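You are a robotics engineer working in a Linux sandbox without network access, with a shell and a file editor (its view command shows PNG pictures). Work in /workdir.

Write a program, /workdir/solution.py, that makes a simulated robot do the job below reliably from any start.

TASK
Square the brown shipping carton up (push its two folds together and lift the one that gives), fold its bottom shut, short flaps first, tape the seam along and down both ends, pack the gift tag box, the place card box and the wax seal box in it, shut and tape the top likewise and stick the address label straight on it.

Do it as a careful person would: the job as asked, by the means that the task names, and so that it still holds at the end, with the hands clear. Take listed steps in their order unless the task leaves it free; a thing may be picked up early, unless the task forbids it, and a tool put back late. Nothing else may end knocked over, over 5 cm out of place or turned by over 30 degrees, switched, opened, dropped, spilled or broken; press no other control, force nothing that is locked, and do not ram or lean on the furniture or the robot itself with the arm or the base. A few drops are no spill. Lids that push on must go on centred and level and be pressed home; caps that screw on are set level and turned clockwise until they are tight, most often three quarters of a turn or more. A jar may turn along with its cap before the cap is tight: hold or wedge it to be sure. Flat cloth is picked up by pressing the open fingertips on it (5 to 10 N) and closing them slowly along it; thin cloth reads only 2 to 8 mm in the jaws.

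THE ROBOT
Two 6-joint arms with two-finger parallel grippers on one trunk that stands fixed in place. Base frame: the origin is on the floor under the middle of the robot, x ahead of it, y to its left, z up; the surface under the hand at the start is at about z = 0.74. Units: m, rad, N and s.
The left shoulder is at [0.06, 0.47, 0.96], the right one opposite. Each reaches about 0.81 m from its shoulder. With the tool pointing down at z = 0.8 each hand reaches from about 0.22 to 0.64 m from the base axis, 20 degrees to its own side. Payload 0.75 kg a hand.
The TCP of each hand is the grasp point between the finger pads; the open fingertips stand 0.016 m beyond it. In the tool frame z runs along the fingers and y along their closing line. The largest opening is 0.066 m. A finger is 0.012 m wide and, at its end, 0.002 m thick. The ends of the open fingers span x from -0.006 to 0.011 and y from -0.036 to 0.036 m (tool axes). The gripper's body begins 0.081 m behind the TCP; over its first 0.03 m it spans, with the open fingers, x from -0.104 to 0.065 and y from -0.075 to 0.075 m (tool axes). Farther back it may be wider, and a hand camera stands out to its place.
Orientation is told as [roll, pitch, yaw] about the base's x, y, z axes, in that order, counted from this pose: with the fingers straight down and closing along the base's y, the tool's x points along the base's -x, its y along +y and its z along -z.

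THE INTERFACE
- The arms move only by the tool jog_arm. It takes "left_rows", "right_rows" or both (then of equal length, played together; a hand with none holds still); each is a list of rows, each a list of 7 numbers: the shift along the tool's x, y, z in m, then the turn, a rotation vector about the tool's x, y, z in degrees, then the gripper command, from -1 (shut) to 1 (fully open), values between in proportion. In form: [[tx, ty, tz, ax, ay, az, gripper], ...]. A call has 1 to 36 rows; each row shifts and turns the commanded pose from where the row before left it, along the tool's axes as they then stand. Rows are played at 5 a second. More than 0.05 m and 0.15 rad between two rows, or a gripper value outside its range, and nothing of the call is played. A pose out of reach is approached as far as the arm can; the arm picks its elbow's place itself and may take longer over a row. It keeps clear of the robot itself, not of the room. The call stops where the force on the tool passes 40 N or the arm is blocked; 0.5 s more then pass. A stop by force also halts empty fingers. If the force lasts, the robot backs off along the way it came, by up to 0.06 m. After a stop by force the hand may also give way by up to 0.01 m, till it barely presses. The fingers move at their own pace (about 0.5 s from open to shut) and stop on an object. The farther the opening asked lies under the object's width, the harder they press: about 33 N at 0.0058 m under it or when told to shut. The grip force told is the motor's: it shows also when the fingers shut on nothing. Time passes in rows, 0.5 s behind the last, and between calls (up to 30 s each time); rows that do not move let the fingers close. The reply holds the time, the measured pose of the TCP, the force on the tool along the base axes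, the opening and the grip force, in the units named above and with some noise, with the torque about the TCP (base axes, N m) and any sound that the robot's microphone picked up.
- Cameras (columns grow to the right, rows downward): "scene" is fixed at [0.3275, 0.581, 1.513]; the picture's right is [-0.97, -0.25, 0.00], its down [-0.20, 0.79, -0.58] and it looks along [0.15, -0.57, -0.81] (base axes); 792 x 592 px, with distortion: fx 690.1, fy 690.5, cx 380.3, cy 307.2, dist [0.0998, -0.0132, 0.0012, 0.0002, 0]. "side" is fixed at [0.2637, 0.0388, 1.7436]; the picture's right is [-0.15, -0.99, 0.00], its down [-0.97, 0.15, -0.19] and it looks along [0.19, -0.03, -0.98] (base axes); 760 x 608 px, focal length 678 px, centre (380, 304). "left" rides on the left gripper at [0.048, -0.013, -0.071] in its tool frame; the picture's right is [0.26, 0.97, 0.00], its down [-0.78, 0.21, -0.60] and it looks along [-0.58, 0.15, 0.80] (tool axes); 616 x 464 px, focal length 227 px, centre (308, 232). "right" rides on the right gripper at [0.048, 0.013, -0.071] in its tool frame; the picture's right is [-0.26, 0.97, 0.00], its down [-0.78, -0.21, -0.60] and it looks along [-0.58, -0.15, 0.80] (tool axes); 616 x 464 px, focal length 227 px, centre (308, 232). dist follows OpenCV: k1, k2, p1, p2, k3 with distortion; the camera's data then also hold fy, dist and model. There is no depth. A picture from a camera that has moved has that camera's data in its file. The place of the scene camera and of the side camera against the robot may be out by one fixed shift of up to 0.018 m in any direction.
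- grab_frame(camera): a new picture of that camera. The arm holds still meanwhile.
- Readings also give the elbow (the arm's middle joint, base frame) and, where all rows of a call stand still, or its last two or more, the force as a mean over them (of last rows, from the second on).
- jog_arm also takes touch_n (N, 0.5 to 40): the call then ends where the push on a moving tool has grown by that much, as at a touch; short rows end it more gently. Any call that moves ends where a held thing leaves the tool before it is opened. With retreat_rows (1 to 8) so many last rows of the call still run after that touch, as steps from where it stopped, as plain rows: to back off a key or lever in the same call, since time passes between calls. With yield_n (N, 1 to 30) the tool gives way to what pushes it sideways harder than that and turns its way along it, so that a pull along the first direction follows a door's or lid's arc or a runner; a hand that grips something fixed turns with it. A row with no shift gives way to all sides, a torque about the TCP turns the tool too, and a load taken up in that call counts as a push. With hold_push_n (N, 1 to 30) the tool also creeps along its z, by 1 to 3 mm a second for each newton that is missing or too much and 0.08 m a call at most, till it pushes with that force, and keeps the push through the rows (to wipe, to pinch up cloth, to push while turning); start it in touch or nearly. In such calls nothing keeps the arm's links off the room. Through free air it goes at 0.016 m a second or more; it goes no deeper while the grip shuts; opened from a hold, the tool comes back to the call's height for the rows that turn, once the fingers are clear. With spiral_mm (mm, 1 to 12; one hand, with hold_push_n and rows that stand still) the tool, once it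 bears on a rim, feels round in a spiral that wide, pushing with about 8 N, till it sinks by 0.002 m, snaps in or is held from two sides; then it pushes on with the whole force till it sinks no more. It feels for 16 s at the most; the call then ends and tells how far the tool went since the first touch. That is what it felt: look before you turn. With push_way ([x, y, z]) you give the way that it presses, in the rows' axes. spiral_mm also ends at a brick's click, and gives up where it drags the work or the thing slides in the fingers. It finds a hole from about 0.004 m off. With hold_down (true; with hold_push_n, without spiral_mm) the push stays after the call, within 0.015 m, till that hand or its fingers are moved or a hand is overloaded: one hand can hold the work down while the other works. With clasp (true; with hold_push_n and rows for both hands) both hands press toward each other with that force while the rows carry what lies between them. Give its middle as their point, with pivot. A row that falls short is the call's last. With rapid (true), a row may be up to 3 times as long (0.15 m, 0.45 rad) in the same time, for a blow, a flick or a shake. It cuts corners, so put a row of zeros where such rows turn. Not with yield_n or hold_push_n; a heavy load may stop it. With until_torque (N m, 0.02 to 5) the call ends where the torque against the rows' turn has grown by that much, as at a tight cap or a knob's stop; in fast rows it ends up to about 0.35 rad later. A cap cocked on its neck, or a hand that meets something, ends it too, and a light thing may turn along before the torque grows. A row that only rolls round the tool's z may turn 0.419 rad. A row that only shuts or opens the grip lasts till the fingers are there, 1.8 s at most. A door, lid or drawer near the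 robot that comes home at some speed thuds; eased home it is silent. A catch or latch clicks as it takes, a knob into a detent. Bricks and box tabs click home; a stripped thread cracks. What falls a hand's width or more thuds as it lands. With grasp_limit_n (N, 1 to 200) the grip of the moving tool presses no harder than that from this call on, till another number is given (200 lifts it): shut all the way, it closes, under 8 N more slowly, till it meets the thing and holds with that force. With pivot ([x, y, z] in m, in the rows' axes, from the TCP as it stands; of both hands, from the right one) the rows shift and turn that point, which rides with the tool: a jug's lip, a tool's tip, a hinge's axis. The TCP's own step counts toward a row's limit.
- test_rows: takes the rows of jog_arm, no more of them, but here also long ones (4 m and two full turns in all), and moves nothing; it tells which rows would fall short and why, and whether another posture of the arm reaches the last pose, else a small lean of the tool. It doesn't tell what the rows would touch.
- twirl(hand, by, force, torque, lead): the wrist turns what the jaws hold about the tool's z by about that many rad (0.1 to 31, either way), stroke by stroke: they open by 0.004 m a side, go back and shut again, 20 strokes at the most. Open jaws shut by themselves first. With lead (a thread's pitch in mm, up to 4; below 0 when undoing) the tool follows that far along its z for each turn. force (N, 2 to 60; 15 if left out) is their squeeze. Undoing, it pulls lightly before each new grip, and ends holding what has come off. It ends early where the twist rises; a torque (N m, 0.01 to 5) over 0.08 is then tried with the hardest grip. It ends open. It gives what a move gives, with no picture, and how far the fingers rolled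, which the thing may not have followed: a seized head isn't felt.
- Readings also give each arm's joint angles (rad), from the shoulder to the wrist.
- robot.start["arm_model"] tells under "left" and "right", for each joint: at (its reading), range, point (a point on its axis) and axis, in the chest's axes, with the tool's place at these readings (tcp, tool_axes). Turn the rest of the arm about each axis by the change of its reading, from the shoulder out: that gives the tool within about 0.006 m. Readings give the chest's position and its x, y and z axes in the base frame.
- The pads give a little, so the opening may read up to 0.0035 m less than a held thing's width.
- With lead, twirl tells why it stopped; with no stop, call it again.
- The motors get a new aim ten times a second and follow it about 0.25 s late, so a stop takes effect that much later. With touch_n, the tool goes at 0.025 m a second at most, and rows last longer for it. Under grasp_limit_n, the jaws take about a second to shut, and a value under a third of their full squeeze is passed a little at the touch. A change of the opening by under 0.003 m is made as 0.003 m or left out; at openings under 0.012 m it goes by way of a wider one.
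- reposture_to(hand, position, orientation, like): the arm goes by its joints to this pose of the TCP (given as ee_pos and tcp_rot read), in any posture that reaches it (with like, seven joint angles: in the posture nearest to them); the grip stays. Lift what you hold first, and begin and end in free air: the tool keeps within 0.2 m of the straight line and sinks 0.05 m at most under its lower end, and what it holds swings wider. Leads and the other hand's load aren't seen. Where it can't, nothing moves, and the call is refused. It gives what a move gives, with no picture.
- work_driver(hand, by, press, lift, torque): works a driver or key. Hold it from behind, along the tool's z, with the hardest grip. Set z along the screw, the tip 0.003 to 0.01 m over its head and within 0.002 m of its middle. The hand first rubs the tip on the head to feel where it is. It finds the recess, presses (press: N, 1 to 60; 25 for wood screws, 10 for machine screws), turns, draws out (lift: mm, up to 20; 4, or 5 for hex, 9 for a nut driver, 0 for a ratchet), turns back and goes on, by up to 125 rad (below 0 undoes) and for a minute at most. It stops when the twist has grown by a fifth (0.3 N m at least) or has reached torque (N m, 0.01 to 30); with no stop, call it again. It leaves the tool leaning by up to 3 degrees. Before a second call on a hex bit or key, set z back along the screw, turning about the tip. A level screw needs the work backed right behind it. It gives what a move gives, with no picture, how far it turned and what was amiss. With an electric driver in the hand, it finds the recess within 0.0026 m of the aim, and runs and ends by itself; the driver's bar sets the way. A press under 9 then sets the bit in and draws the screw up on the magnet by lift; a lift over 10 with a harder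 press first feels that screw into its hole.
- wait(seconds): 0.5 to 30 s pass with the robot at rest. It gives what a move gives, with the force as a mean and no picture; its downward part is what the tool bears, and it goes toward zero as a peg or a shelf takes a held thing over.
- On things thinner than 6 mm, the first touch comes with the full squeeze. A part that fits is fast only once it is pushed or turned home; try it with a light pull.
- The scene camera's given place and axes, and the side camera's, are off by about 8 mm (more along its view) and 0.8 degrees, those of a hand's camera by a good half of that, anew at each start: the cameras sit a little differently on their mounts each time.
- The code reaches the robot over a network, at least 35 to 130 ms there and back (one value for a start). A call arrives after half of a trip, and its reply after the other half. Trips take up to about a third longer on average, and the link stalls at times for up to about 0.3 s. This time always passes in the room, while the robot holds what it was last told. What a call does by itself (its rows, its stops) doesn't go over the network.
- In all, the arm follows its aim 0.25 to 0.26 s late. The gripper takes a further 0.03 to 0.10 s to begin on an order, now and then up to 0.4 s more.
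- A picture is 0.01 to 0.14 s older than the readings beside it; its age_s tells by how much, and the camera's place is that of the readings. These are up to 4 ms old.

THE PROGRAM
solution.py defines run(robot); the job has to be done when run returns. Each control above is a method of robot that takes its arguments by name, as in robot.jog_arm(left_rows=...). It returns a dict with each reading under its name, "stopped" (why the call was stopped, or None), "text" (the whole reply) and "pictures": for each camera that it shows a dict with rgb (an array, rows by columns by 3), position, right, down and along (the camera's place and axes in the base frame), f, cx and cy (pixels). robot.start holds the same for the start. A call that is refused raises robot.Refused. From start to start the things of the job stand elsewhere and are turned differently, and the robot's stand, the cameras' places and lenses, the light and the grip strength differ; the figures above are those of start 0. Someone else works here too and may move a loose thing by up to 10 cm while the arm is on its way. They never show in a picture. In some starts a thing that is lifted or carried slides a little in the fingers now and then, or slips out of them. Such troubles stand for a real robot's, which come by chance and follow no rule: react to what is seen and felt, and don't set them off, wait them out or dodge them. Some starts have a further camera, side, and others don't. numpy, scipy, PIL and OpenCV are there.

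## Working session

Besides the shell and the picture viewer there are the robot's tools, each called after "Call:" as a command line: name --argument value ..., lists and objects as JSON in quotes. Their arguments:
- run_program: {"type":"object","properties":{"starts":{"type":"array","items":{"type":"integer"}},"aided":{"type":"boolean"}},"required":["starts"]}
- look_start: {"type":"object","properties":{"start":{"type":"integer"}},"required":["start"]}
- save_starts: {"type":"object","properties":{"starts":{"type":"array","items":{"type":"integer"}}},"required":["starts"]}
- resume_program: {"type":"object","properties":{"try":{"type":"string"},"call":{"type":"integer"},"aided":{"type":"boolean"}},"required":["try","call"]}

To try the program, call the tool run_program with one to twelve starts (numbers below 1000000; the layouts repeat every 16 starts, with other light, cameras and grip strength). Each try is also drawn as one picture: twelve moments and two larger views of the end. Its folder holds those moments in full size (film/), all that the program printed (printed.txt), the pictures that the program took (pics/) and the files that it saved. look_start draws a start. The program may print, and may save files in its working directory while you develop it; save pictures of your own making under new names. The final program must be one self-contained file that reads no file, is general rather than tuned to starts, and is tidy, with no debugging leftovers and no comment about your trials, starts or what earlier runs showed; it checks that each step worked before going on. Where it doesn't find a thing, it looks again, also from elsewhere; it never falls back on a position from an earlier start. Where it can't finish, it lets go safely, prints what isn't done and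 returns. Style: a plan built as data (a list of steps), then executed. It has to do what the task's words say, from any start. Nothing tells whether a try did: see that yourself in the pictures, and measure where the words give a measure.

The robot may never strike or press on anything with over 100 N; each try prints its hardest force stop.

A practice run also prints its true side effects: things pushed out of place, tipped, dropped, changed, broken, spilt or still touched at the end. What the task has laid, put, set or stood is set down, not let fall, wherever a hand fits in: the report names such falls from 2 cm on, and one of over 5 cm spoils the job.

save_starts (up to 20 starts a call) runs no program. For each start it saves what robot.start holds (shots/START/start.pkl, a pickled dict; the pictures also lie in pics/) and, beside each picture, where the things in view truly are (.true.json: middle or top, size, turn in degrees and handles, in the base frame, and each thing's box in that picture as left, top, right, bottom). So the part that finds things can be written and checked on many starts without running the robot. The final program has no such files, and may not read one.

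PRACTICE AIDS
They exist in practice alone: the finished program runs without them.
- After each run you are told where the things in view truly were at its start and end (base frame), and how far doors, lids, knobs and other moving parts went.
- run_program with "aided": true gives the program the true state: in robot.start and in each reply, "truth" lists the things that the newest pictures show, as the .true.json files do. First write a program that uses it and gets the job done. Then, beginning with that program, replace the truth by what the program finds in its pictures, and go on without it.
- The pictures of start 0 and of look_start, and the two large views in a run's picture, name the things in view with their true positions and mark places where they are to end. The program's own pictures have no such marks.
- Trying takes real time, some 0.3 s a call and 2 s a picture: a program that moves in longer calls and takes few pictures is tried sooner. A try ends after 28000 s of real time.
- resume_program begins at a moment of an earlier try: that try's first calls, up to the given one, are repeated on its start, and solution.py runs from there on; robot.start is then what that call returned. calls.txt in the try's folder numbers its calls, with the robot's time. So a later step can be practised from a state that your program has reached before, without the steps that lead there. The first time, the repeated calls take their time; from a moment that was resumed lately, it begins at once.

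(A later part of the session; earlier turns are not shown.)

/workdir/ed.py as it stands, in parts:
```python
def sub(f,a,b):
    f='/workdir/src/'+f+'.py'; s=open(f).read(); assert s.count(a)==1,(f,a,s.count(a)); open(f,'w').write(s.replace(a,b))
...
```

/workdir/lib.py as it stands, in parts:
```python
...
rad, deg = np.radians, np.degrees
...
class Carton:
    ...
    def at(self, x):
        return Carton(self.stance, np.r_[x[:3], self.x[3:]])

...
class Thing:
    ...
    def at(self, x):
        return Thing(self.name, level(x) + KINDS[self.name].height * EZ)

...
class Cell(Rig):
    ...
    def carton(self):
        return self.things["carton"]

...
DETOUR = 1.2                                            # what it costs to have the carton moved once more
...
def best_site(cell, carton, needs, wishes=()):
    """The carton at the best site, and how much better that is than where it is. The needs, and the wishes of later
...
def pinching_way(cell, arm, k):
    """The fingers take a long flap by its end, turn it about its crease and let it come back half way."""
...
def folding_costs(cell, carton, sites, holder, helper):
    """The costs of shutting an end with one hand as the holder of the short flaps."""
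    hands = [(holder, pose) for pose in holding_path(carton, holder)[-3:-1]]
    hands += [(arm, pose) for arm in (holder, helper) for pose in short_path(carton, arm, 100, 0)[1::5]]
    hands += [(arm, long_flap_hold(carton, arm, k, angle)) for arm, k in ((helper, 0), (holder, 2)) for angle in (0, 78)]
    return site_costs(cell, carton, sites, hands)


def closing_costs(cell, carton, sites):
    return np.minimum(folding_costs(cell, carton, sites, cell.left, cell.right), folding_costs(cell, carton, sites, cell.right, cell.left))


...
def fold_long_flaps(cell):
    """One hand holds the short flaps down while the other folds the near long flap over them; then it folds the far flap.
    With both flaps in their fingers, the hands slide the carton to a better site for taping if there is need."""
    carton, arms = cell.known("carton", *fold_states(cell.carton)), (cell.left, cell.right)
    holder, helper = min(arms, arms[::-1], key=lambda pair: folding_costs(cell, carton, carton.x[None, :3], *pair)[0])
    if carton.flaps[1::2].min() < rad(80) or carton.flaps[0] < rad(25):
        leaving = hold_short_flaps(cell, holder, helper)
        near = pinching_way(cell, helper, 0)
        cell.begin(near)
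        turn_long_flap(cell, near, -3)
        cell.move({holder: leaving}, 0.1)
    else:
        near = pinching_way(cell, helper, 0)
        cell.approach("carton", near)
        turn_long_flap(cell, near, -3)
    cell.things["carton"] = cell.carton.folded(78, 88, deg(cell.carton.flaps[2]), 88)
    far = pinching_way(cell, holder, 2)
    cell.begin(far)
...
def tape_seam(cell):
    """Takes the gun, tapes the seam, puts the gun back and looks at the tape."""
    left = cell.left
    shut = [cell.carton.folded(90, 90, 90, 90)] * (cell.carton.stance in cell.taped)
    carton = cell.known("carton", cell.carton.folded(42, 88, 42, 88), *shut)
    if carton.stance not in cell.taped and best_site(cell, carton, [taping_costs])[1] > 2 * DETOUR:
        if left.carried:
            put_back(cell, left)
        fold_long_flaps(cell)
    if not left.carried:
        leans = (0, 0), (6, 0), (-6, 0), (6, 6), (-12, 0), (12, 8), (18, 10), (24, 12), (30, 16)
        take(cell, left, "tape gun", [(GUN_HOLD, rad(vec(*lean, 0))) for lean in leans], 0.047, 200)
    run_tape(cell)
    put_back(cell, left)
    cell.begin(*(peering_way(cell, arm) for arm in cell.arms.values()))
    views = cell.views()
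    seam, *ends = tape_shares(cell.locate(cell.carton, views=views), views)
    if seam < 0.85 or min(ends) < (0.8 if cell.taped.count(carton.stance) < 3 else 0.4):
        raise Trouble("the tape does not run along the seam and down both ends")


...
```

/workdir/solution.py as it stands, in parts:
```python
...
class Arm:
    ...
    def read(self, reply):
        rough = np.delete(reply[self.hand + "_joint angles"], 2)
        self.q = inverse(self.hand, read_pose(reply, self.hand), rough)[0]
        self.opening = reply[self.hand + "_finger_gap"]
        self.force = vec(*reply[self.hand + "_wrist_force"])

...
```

```bash
cd /workdir && cat src/f_cell.py; ls runs | tail -30
```

```text
# ---------------------------------------------------------------- getting about

FAINT, SEEN, SURE = 0.25, 0.42, 0.68                    # shares of an outline that hint at a thing, show it, and leave no doubt


def slant(toward, degrees):
    """The direction that leans so far from straight down."""
    return np.asarray(toward) * np.sin(rad(degrees)) - EZ * np.cos(rad(degrees))


def outward(arm, point):
    """The level direction from an arm's shoulder to a point."""
    return unit((point - shoulder(arm.hand)) * (1, 1, 0))


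def pressing(point, normal, R, finger=0.0):
    """The pose in which the shut fingertips, or the one so far along y, just touch a face at that point."""
    return tips_at(point + normal * (np.abs(normal @ R)[:2] @ (0.005, 0.0015 if finger else 0.003)) - finger * R[:, 1], R)


def backed(pose, by):
    """The pose drawn back along the fingers."""
    return pose + -by * pose.R[:, 2]


def eased(path):
    """The poses without their pushes."""
    return [pose.pushing(np.zeros(3)) for pose in path]


def joint_route(start, end, first, last):
    """A route of the joints on which the arm is raised so far at first and at last. Rows can't take the wrist through its
    straight pose, so the middle leg is a hop over that, or else has no length."""
    a, b = start - first * np.eye(6)[1], end - last * np.eye(6)[1]
    crossing = a[4] * b[4] < 0
    middle, hop = a + (a[4] / (a[4] - b[4]) if crossing else 0.5) * (b - a), 0.15 * crossing * np.sign(a[4]) * np.eye(6)[4]
    return [start, a, middle + hop, middle - hop, b, end]


GUN_HOLD = tips_at(vec(-0.072, -0.0276, -0.0155), aim(slant(EX, 42), -EX))


def straightened(hold):
    """The hold on the gun with its handle flat between the pads, as it comes to lie once its weight is off them."""
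    return Pose(hold.p * (1, 0, 1) + GUN_HOLD.p * EY, rot(rotvec(hold.R @ GUN_HOLD.R.T) * EY) @ GUN_HOLD.R)


class Way:
    """Of several paths of poses for an arm, the one that it follows with the most ease, and its posture at the start."""

    def __init__(self, arm, paths, obstacles=(), enough=0.3, postures=2):
        self.arm, self.path, self.q, self.ease, self.choice = arm, None, None, -np.inf, None
        for k, path in enumerate(paths):
            for q in arm.postures(path[0], arm.aim)[:postures]:
                track = arm.trace(path, q)
                if track is None:
                    continue
                ease = min(enough, *arm.ease(np.array(track))) - 0.003 * np.abs(q - arm.aim).sum() - 0.04 * k / len(paths)
                if obstacles and ease > self.ease:
                    ease += 20 * min(0, *(clearance(arm_blocks(arm, q), obstacles) - 0.008 for q in track))
                if ease > self.ease:
                    self.path, self.q, self.ease, self.choice = path, q, ease, k


class Cell(Rig):
    """The rig, and what is known of the things on the table."""

    def __init__(self, robot):
        super().__init__(robot)
        self.things, self.homes, self.doubted, self.taped = {}, {}, set(), []

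    @property
    def carton(self):
        return self.things["carton"]

    @property
    def edge(self):
        """Where the table begins, a little before the mat."""
        return self.mat[0] - 0.235

    @property
    def table(self):
        return [span((self.edge - 0.02, 1), (-1, 1), (0.5, TABLE))]

    def obstacles(self, *but):
        """The blocks of the robot's body, the leaflet behind the mat and the things that lie about, but for those named."""
        x, y, _ = self.mat
        but += (self.left.carried, self.right.carried)
        body = placed(Pose((self.left.error[6:9] + self.right.error[6:9]) / 2), BODY)
        leaflet = span((x + 0.245, x + 0.5), (y - 0.25, y + 0.25), (0.7, 1.0))
        return body + [leaflet] + [block for name, thing in self.things.items() if name not in but for block in thing.blocks()]

    def travel(self, goals):
        """Goes through free air to joint readings ({arm: q}), with the arms raised on the way as far as is needed."""
        fixed = self.obstacles() + self.table

        def room(qs):
            left, right = (arm_blocks(arm, qs.get(arm, arm.aim)) for arm in (self.left, self.right))
            moving = (left if self.left in goals else []) + (right if self.right in goals else [])
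            return min(clearance(moving, fixed), clearance(left, right))

        def least_room(routes):
            return min(room({arm: route[k] + (route[k + 1] - route[k]) * t for arm, route in routes.items()})
                       for k, count in enumerate((3, 6, 1, 6, 3)) for t in (np.arange(count) + 0.5) / count)

        need, tried = min(0.03, room({}), room(goals)) - 0.003, []
        for raised in ((0, 0), (0, 0.2), (0.2, 0), (0.2, 0.2), (0.2, 0.45), (0.45, 0.2), (0.45, 0.45), (0.7, 0.7)):
            routes = {arm: joint_route(arm.aim, q, *raised) for arm, q in goals.items()}
            tried.append((least_room(routes), routes))
            if tried[-1][0] >= need:
                break
        least, routes = max(tried, key=lambda t: t[0])
        if least < min(0, need) - 0.01:
            raise Trouble("there is no clear way for the arms")
        hopping = [arm for arm, route in routes.items() if route[2][4] != route[3][4]]
        if hopping:
            self.swing({arm: route[1:3] for arm, route in routes.items()})
        for arm in hopping:
            self.sync(arm, routes[arm][3])
        self.swing({arm: route[4:] if hopping else [route[1], route[2], route[4], route[5]] for arm, route in routes.items()})

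    def begin(self, *ways):
        """Takes the arms to the start of their ways and on to the second pose, where they settle."""
        if any(way.path is None for way in ways):
            raise Trouble("the work is out of reach")
        self.travel({way.arm: way.q for way in ways})
        self.move({way.arm: way.path[1] for way in ways})
        self.settle(*(way.arm for way in ways))

    def approach(self, name, *ways):
        """Begins the ways to a thing, looks at it once more, and shifts them to where it is now."""
        known = self.things[name]
        self.begin(*ways)
        thing, support = self.spot(self.views(), [known])
        distance, turn = known.level.gap(thing.level)
        if support >= SEEN:
            self.things[name] = thing
        if support < SEEN or distance > 0.015 or turn > 0.15:
            self.move({way.arm: way.path[0] for way in ways})
            raise Trouble(f"the {name} is not where it was")
        for way in ways:
            way.path = [(thing.level @ known.level.inv() @ pose).pushing(pose.push) for pose in way.path]

    def watch(self, middle, spread=0.0, back=0.25):
        """Takes the hands, clear over everything, to where their cameras see a place, or one to either side of it."""
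        goals = {}
        for arm in self.arms.values():
            place, foot = middle + arm.side * spread * EY, shoulder(arm.hand) * (1, 1, 0)
            toward = outward(arm, place)
            out = (place - foot) @ toward - back
            height = TABLE + (0.39 if arm.carried else 0.31)
            pose = tips_at(foot + np.clip(out, 0.24, 0.42) * toward + height * EZ, aim(slant(toward, 24), -toward))
            goals[arm] = arm.postures(pose, vec(0, 0, 0, 0, 1.3, 0))[0] if out < 0.55 else parked(arm)
        self.travel(goals)
        for arm in goals:
            if arm.adrift:
                self.sync(arm, arm.aim)

    def views(self, *names):
        """New pictures, of all cameras if none is named, in which the arms are marked."""
        solids = corners([(pose, half + 0.003) for arm in self.arms.values() for pose, half in arm_blocks(arm, arm.q)])
        views = [self.look(name) for name in names or (*self.fixed, *SIDE)]
        for view in views:
            view.hide(solids)
        return views

    def screened(self, views, thing):
        """The views with the things marked that stand between their cameras and this one."""
        others = [other for name, other in self.things.items() if name not in (thing.name, "board", self.left.carried, self.right.carried)]
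        return [view.behind([solid for other in others if norm(other.x[:2] - view.pose.p[:2]) < norm(thing.x[:2] - view.pose.p[:2])
                             for solid in corners(other.blocks())]) for view in views]

    def spot(self, views, guesses, within=0.13):
        """The best fit of a thing in any of the guessed states, where it was or within that distance, and its support.
        Between states whose outlines fit alike, the colours inside them decide; the first guess is the likeliest."""
        if guesses[0].name in self.things:
            views = self.screened(views, guesses[0])
        fits = [guess.fitted(views, WIDE) for guess in guesses]
        best = fits[0]
        if fits[1:]:
            best = max(fits, key=lambda fit: fit[1] + 12 * coverage(views, is_carton, corners(fit[0].blocks())) + 0.04 * (fit is fits[0]))
        if best[1] < SURE:
            x, y = guesses[0].x[:2]
            places = table_grid(np.arange(max(x - within, self.edge), min(x + within, self.mat[0] + 0.3), 0.02),
                                np.arange(max(y - within, -0.72), min(y + within, 0.72), 0.02), TABLE).reshape(-1, 3)
            best = max(best, find(views, guesses, places), key=lambda fit: fit[1])
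        return best

    def locate(self, *guesses, views=None):
        """Finds a thing in one of the guessed states, looking from several places if need be."""
        name, place, best = guesses[0].name, guesses[0].level.p, (None, 0)
        for lookout in [None] * bool(views) + [(place,), (self.mat, 0.0, 0.45), (self.mat, 0.3), (place, 0.0, 0.12)]:
            if lookout:
                self.watch(*lookout)
                views = self.views()
            best = max(best, self.spot(views, guesses, 1.0), key=lambda fit: fit[1])
            if best[1] >= SEEN + 0.1:
                break
        if best[1] < SEEN:
            raise Trouble(f"the {name} is not to be seen")
        self.things[name] = best[0]
        self.doubted.discard(name)
        return best[0]

    def known(self, name, *states):
        """A thing as it was last seen. After any trouble it is looked for anew, also in these other states."""
        return self.locate(self.things[name], *states) if name in self.doubted else self.things[name]

    def pinch(self, *arms):
        for arm in arms:
            arm.grip, arm.pinching = -1.0, True
        self.stay(arms, 3)

    def release(self, arms, opening):
        for arm in arms:
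            arm.grip, arm.pinching = grip_for(opening), False
            self.carry(arm, None)
        self.stay(arms, 3, grasp_limit_n=200)

    def carry(self, arm, name, hold=Pose()):
        """Notes that an arm holds a thing, or nothing; hold is the pose of the TCP in the thing's frame."""
        kind = KINDS.get(name, NOTHING)
        arm.carried, arm.hold, arm.held = name, hold, placed(hold.inv(), kind.blocks)
        arm.load, arm.point = (kind.mass, hold.inv().p), hold.inv()(ROLLER) if kind is GUN else TIP

    def show_gun(self):
        """Holds the gun up between the arms, with its side toward the right hand's camera."""
        ahead, side = unit(vec(1, -1, -0.5)), heading(rad(-135))
        gun = Pose((0.44, 0.12, TABLE + 0.375), np.column_stack([ahead, np.cross(side, ahead), side]))
        toward = slant(heading(rad(70)), 65)
        eye = tips_at(gun.p - 0.15 * toward, aim(toward, -EZ))
        self.travel({arm: arm.postures(pose, arm.aim)[0] for arm, pose in ((self.left, gun @ self.left.hold), (self.right, eye))})

    def check_hold(self, arm):
        """Looks how the thing that an arm carries lies in its fingers. The gun may also have pried them apart."""
        name, closing, pried = arm.carried, np.abs(arm.hold.R[:, 1]), arm.carried == "tape gun"
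        if pried:
            self.show_gun()
        arm.held, spread = [], np.r_[0.006 - 0.0045 * closing, 0.012 + 0.07 * closing + 0.1 * pried * EZ]
        views, thing, support = self.views(*self.fixed, "right"), Thing(name, arm.pose @ arm.hold.inv()), FAINT
        for turn in (0, 0.25, -0.25):
            guess = Thing(name, arm.pose @ Pose(R=rot(turn * EY)) @ arm.hold.inv())
            thing, support = max((thing, support), guess.fitted(views, WIDE, spread, arm.hold.p), key=lambda fit: fit[1])
            if support >= SEEN:
                break
        hold = thing.pose.inv() @ arm.pose
        self.carry(arm, name, straightened(hold) if pried else hold)
        if abs(arm.opening - KINDS[name].width) > 0.008:
            raise Trouble(f"the {name} is not in the fingers as it should be")

    def recover(self):
        """After trouble: lets the carton go, notes what has been lost, and draws the hands back from the work."""
        self.doubted = set(self.things)
        for arm in self.arms.values():
            if arm.pinching or (arm.carried and arm.opening < KINDS[arm.carried].width - 0.01):
                self.release([arm], 0.03)
            self.carry(arm, arm.carried, arm.hold)
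            arm.push = np.zeros(3)
        for arm in sorted(self.arms.values(), key=lambda arm: not arm.carried):
            if self.things and clearance(arm_blocks(arm, arm.q), self.obstacles() + self.table) < 0.02:
                self.withdraw(arm)

    def withdraw(self, arm):
        """Draws a hand up, an empty one first back along its fingers; where it can't go that way, the shoulder raises it."""
        back = arm.pose + 0.04 * EZ if arm.carried else backed(arm.pose, 0.04) + 0.005 * EZ
        for goal in (back, back + (0.07 * EZ - 0.02 * outward(arm, back.p))):
            for speed in (0.08, 0.04, 0.02):
                with suppress(Trouble):
                    self.move({arm: goal}, speed)
                    break
            else:
                self.glide({arm: [(arm.aim - 0.12 * np.eye(6)[1], np.zeros(3))]}, 0.05)


def survey(cell):
    """Finds all the things. The board lies under the boxes, turned as they are."""
    views = cell.views(*cell.fixed)
    cell.watch(cell.mat, 0.25)
    views += cell.views(*SIDE)
    for name in ("tape gun", "label feeder", *BOXES):
        cell.locate(Thing(name).at(np.r_[cell.mat[:2], 0]), views=views)
    cell.locate(Carton("lying", np.r_[cell.mat[:2], -SQUARE, rad(2)]), views=views)
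    boxes = np.array([cell.things[name].x for name in BOXES])
    cell.things["board"] = Thing("board").at(np.r_[boxes[:, :2].mean(0), np.angle(np.exp(4j * boxes[:, 2]).sum()) / 4])
099_start103
100_start103
101_start200
101_start201
101_start202
101_start203
101_start204
101_start205
101_start206
101_start207
101_start208
101_start209
101_start210
101_start211
102_start200
102_start204
102_start206
102_start208
103_start212
104_start213
104_start214
104_start215
104_start216
104_start217
104_start218
104_start219
104_start220
104_start221
104_start222
104_start223
```

```bash
cd /workdir && cat runs/104_start216/printed.txt | head -30; cat ed.py; cat dry.py | head -120
```

```text
Trying to pack the gift tag box: a move was cut short: stopped in row 5 (right hand): the held thing left the tool; the commanded pose is now the measured one
Trying to tape the top: a move was cut short: stopped in row 8 (left hand): the force on the tool passed its limit at 41 N (the readings are from after the stop); the commanded pose is now the measured one
Trying to tape the top: a move was cut short: stopped in row 9 (left hand): the force on the tool passed its limit at 44 N (the readings are from after the stop); the commanded pose is now the measured one
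Trying to tape the top: a move was cut short: stopped in row 6 (left hand): the arm was blocked (hand on something outside); the commanded pose is now the measured one
Trying to tape the top: a move was cut short: stopped in row 7 (left hand): the arm was blocked (hand on something outside); the commanded pose is now the measured one
Not done: tape the top; take the address label; stick the label on; see that the label lies straight.
def sub(f,a,b):
    f='/workdir/src/'+f+'.py'; s=open(f).read(); assert s.count(a)==1,(f,a,s.count(a)); open(f,'w').write(s.replace(a,b))
def between(f,a,b,new):
    f='/workdir/src/'+f+'.py'; s=open(f).read(); i=s.index(a); j=s.index(b,i) if b else len(s); open(f,'w').write(s[:i]+new+s[j:])
# kinematic dry run of the whole plan on saved layouts: arms reach their aim exactly, perception returns what is expected
import sys,os,io,pickle,time
import lib
from lib import *
from functools import partial
W=pickle.load(open(os.environ.get('W','/workdir/worlds16.pkl'),'rb')); START=pickle.load(open('/workdir/shots/15/start.pkl','rb'))
class Refused(Exception): pass
class Fake:
    start=START; Refused=Refused; t=0
    def rep(s):
        r=dict(stopped=None,text='',t=round(s.t,1),heard='')
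        for h,a in s.cell.arms.items():
            p=forward(h,a.aim); r[h+'_ee_pos']=p.p; r[h+'_tcp_rot']=Rotation.from_matrix(p.R@DOWN).as_euler('xyz')
            r[h+'_joint angles']=np.insert(a.aim,2,0); r[h+'_finger_gap']=s.width; r[h+'_wrist_force']=[0,0,0]
        return r
    def jog_arm(s,**k): s.t+=0.6+0.2*len(k.get('left_rows') or k.get('right_rows')); return s.rep()
    def wait(s,seconds): s.t+=seconds; return s.rep()
    def reposture_to(s,**k): return s.rep()
class Dry(Cell):
    def look(s,n): s.pics+=1
    def views(s,*n): s.pics+=len(n) or 4; return [0]
    def spot(s,views,guesses,within=0): return guesses[0],0.9
    def approach(s,name,*ways):
        if name in KINDS: s.robot.width=KINDS[name].width
        s.target=name; super().approach(name,*ways)
    def begin(s,*ways):
        s.free=True; super().begin(*ways); s.free=False
    def play(s,tracks,**o):
        n=max(len(t) for t in tracks.values()); fixed=s.obstacles('carton','board',s.target)
        for k in list(range(0,n,3))+[n-1]:
            qs={a:(tracks[a][min(k,len(tracks[a])-1)][0] if a in tracks else a.aim) for a in s.arms.values()}; B={a:arm_blocks(a,q) for a,q in qs.items()}
            for a in tracks:
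                q=qs[a]; note(s,'q3'+a.hand[0],deg(q[2])); note(s,'lim',deg(min((q-Q_LOW).min(),(Q_HIGH-q).min()))); note(s,'table',1e3*clearance(B[a][8:12],s.table)); note(s,'body',1e3*clearance(B[a][:-1],fixed[:3])); note(s,'obst',1e3*clearance(B[a],fixed[3:]),lambda:who(a,B[a],{n:t.blocks() for n,t in s.things.items() if n not in('carton','board',s.target,a.carried)}|dict(leaf=fixed[3:4])))
                if a.carried=='tape gun' and not s.taping: note(s,'guncart',1e3*clearance(B[a],s.carton.blocks()))
                if getattr(s,'free',0) and a.carried!='tape gun' and k>2: note(s,'touch',1e3*clearance(B[a],s.carton.blocks()),lambda:who(a,B[a],{f'c{j}':[b] for j,b in enumerate(s.carton.blocks())}))
            note(s,'arms',1e3*clearance(B[s.left],B[s.right]),lambda:who(s.left,B[s.left],{f'r{j}':[b] for j,b in enumerate(B[s.right])}))
        super().play(tracks,**o)
def who(a,B,T):
    n=min(T,key=lambda n:clearance(B,T[n])); return f'{a.hand[0]}{np.argmin([clearance([b],T[n]) for b in B])}/{n[:5]}'
def note(s,k,v,f=None):
    if k=='obst' and v<4 and f and f().startswith('l9/tape'): return
    if v<s.low.get(k,1e9):
        s.low[k]=v
        if v<WARN[k]:
            fr=sys._getframe(1)
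            while fr.f_code.co_name in('play','glide','move','swing','stay','travel','begin','approach','settle','gl','watch','locate','sync','grip','pinch','release'): last=fr.f_code.co_name; fr=fr.f_back
            s.who[k]=f'[{f() if f else ""} {last}:{fr.f_lineno}]'
Carton.fitted=lambda s,*a:(s,0.9); Thing.fitted=lambda s,*a:(s,0.9)
_do=lib.draw_out; lib.draw_out=lambda c,p,n,*a:(_do(c,p,n,*a),1.0*(len(n)==1))[1]; lib.tape_shares=lambda *a:(1,1,1); lib.agreement=lambda *a:np.ones(1)
for f in ('slide',):
    def wrapd(f,g):
        def h(cell,*a,**k): cell.tags.append(f if f=='slide' else f'push{a[1]:.2f}'); return g(cell,*a,**k)
        return h
    setattr(lib,f,wrapd(f,getattr(lib,f)))
_gl=lib.gun_legs
def gl(c,a,h): r=_gl(c,a,h); note(CELL[0],'-askew',-r[1]*10); return r
lib.gun_legs=gl; CELL=[None]
_hw=lib.holder_way
def hw(c,legs):
    c.taping=True; w,p,ln=_hw(c,legs); K=c.carton; d=K.x[:2]-shoulder('left')[:2]; T=w.arm.trace(w.path,w.q)
    passing=[b for q,_ in legs["over"][-3:]+legs["start"][::2] for b in arm_blocks(c.left,q)]
    c.tags.append(f'd{norm(d):.2f}a{deg(np.arctan2(d[1],d[0])-K.x[2]):.0f}k{-c.low["-askew"]/10:.1f} H{p}q3={deg(min(q[2] for q in T)):.0f}r{1e3*clearance(passing,arm_blocks(w.arm,T[-2])):.0f}'); return w,p,ln
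lib.holder_way=hw
Dry.taping=False
_rt=lib.run_tape
def rt(c):
    _rt(c); c.taping=False
lib.run_tape=rt
WARN=dict(guncart=5,touch=5,table=4,q3l=41,q3r=41,lim=6,body=3,obst=4,arms=0); WARN['-askew']=-15
_tl=lib.take_label
def tl(c):
    _tl(c); c.tags.append(f"L{c.label_hold}lay{lib.laying_way(c,*c.label_hold).choice}")
lib.take_label=tl
_pw=lib.peering_way
def pw(c,a):
    w=_pw(c,a); c.tags.append(f"P{w.choice}:{w.ease:.2f}"); return w
lib.peering_way=pw
def dry(s,verbose):
    w=W[s]; robot=Fake(); robot.width=0; cell=robot.cell=CELL[0]=Dry(robot); cell.mat=w['mat']; cell.pics=0; cell.target=None
    for a in cell.arms.values(): a.aim=a.q=parked(a); a.command=forward(a.hand,a.aim)
    cell.things={n:Carton('lying',x) if n=='carton' else Thing(n).at(x) for n,x in w.items() if n!='mat'}
    b=np.array([w[n] for n in BOXES]); cell.things['board']=Thing('board').at(np.r_[b[:,:2].mean(0),b[0,2]])
    out=[]; t=time.time()
    for k,(text,step,*args) in list(enumerate(PLAN+[('leave',leave)]))[2:]:
        cell.low={}; cell.who={}; cell.tags=[]; err=None
        try: step(cell,*args)
        except Trouble as e:
            import traceback; err=f'{e} @'+'<'.join(f'{f.name}:{f.lineno}' for f in traceback.extract_tb(sys.exc_info()[2])[:0:-1][:4])
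        bad=' '.join(f'{n}={v:.0f}{cell.who.get(n,"")}' for n,v in cell.low.items() if v<WARN[n] or verbose)
        c=cell.carton.x; where=f'({c[0]:.2f},{c[1]:.2f},{deg(c[2]):.0f})' if cell.tags or step is roll_up else ''
        if bad or err or where: out.append(f'{k}:{step.__name__[:10]}{where}{"".join("+"+t for t in cell.tags)} {bad}'+(f' FAIL {err}' if err else ''))
        if err: break
    return f'#{s} t={robot.t:.0f} p={cell.pics} cpu={time.time()-t:.0f} '+(' | ' if not verbose else '\n').join(out)
if __name__=='__main__':
    from multiprocessing import Pool
    S=[int(a) for a in sys.argv[1:] if a[0]!='-'] or list(W)
    with Pool(2) as p:
        for r in p.imap(partial(dry,verbose='-v' in sys.argv),S): print(r,flush=True)
```

```bash
cd /workdir && cat > e105.py <<'EOF'
from ed import *
sub('k_fold','''    holder, helper = min(arms, arms[::-1], key=lambda pair: folding_costs(cell, carton, carton.x[None, :3], *pair)[0])
    if carton.flaps[1::2].min() < rad(80) or carton.flaps[0] < rad(25):
        leaving''','''    if carton.flaps[1::2].min() < rad(80) or carton.flaps[0] < rad(25):
        holder, helper = min(arms, arms[::-1], key=lambda pair: folding_costs(cell, carton, carton.x[None, :3], *pair)[0])
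        leaving''')
sub('k_fold','''    else:
        near = pinching_way(cell, helper, 0)
''','''    else:
        holder, helper = max(arms, arms[::-1], key=lambda pair: min(pinching_way(cell, arm, k).ease for arm, k in zip(pair, (2, 0))))
        near = pinching_way(cell, helper, 0)
''')
sub('l_tape','''    """Takes the gun, tapes the seam, puts the gun back and looks at the tape."""''','''    """Takes the gun, tapes the seam, puts the gun back and looks at the tape. A badly placed carton is first slid on by its
    long flaps, unless these are still harder to get at."""''')
sub('l_tape','''    if carton.stance not in cell.taped and best_site(cell, carton, [taping_costs])[1] > 2 * DETOUR:
''','''    bother = 2 * DETOUR + min(5, closing_costs(cell, carton, carton.x[None, :3])[0])
    if carton.stance not in cell.taped and best_site(cell, carton, [taping_costs])[1] > bother:
''')
EOF
python3 e105.py && cat src/[a-y]_*.py src/z_dev.py > lib.py && time python3 t216.py
```

```text
{'mat': array([ 0.452, -0.068,  0.74 ]), 'tape gun': array([ 0.514,  0.244, -1.538]), 'label feeder': array([ 0.329,  0.221, -1.937]), 'gift tag box': array([ 0.434, -0.431, -1.937]), 'place card box': array([ 0.373, -0.562, -1.937]), 'wax seal box': array([ 0.329, -0.468, -1.937]), 'carton': array([ 0.408, -0.042, -1.431,  0.035,  0.   ,  0.   ,  0.   ,  0.   ])}
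(0.411, -0.008, -82) cost [7.4337] best [ 0.425 -0.018] -80.0 gain 4.44 gun room 17 feeder 50
  roles [array([5.716]), array([4.6004])]
   left 0 choice 0 ease -0.02 {'tape gun': [83, 48, 36, 22, 5, 1, 25], 'label feeder': [48, 20, 12, 5, -2, -7, 7]}
   left 2 choice 4 ease -0.4 {'tape gun': [53, 20, 15, 12, 11, 8, 12], 'label feeder': [13, -1, -8, -16, -24, -18, -14]}
   right 0 choice 2 ease 0.27 {'tape gun': [275, 220, 213, 213, 213, 213, 213], 'label feeder': [289, 238, 237, 237, 237, 237, 237]}
   right 2 choice 0 ease 0.28 {'tape gun': [270, 213, 211, 210, 209, 208, 210], 'label feeder': [277, 236, 236, 236, 236, 236, 236]}
   {'obst': (-7, '[l8/label move:1916]')} [ 0.425 -0.018] -80.0
(0.43, -0.02, -80) cost [3.4537] best [ 0.425 -0.018] -80.0 gain 0.5 gun room 29 feeder 66
  roles [array([14.5292]), array([10.1596])]
   left 0 choice 2 ease -0.09 {'tape gun': [64, 39, 28, 15, 1, 2, 18], 'label feeder': [35, 13, 7, 0, -6, -10, 1]}
   left 2 choice 0 ease -0.11 {'tape gun': [85, 41, 35, 28, 22, 15, 30], 'label feeder': [48, 13, 2, -6, -11, -8, -4]}
   right 0 choice 4 ease 0.26 {'tape gun': [287, 236, 233, 227, 227, 227, 229], 'label feeder': [304, 257, 256, 256, 255, 255, 256]}
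   right 2 choice 0 ease 0.28 {'tape gun': [281, 225, 223, 222, 221, 220, 222], 'label feeder': [293, 252, 252, 252, 252, 252, 252]}
   {'obst': (-10, '[l8/label move:1916]')} [ 0.43 -0.02] -80.0
(0.42, -0.015, -80) cost [2.7853] best [ 0.42  -0.015] -80.0 gain 0.0 gun room 22 feeder 59
  roles [array([7.5123]), array([5.3303])]
   left 0 choice 0 ease 0.02 {'tape gun': [76, 46, 34, 20, 4, -4, 23], 'label feeder': [48, 25, 17, 9, 3, -3, 11]}
   left 2 choice 4 ease -0.28 {'tape gun': [51, 16, 14, 12, 11, 5, 12], 'label feeder': [13, 3, -4, -13, -18, -12, -11]}
   right 0 choice 4 ease 0.26 {'tape gun': [282, 231, 228, 222, 222, 222, 224], 'label feeder': [296, 250, 249, 248, 248, 247, 248]}
   right 2 choice 0 ease 0.28 {'tape gun': [276, 220, 218, 217, 216, 215, 217], 'label feeder': [286, 245, 245, 245, 245, 245, 245]}
   {'obst': (-6, '[l8/tape  move:1939]')} [ 0.42  -0.015] -80.0
real	0m9.314s
user	0m9.034s
sys	0m0.347s
```

```bash
cd /workdir && ls runs/104_start216 runs/104_start216/pics | head -30; wc -l runs/104_start216/calls.txt; grep -n "stopped\|blocked" runs/104_start216/calls.txt | cut -c1-200 | head -20; sed -n 1,5p runs/104_start216/calls.txt | cut -c1-300
```

```text
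runs/104_start216:
calls.txt
film
film.png
pics
printed.txt
solution.py

runs/104_start216/pics:
000_left.json
000_left.png
000_right.json
000_right.png
000_scene.json
000_scene.png
000_side.json
000_side.png
003_scene.json
003_scene.png
004_side.json
004_side.png
006_left.json
006_left.png
008_left.json
008_left.png
011_left.json
011_left.png
013_left.json
013_left.png
015_left.json
581 runs/104_start216/calls.txt
1 2.1 s reposture_to
2 3.4 s reposture_to
3 3.5 s grab_frame
4 3.6 s grab_frame
5 5.9 s reposture_to
```

```bash
cd /workdir && python3 dry.py 8 0 | cut -c1-1500 && cat src/[a-y]_*.py > solution.py && python3 -c "import ast;ast.parse(open('solution.py').read())" && cp -r src bak/src_105 && awk 'length>140' solution.py | wc -l
```

```text
#8 t=649 p=184 cpu=20 2:lift_fold(0.47,-0.06,-95)+slide  | 4:roll_up(0.37,0.01,-80)  | 7:tape_seam(0.37,0.01,-80)+d0.55a24k1.4 H(0.035, 0)q3=75r16+P0:0.29+P0:0.29  | 9:roll_up(0.36,-0.10,-55)  | 15:fold_long_(0.43,-0.02,-80)+slide obst=3[l8/label move:1393] | 16:tape_seam(0.43,-0.02,-80)+d0.61a27k1.9 H(0.035, 0)q3=80r16+P0:0.29+P0:0.29 lim=6[ move:2088] -askew=-19[ gl:2099] | 18:stick_labe arms=-1[l8/r8 move:2231]
#0 t=642 p=184 cpu=19 2:lift_fold(0.47,0.11,-95)+slide  | 4:roll_up(0.38,0.05,-75)  | 7:tape_seam(0.38,0.05,-75)+d0.53a23k1.3 H(0.015, 0)q3=70r21+P0:0.28+P0:0.29  | 9:roll_up(0.38,-0.02,-90)  | 15:fold_long_(0.44,0.05,-70)+slide  | 16:tape_seam(0.44,0.05,-70)+d0.56a22k0.8 H(0.035, 10)q3=73r13+P0:0.28+P0:0.29 
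0
```

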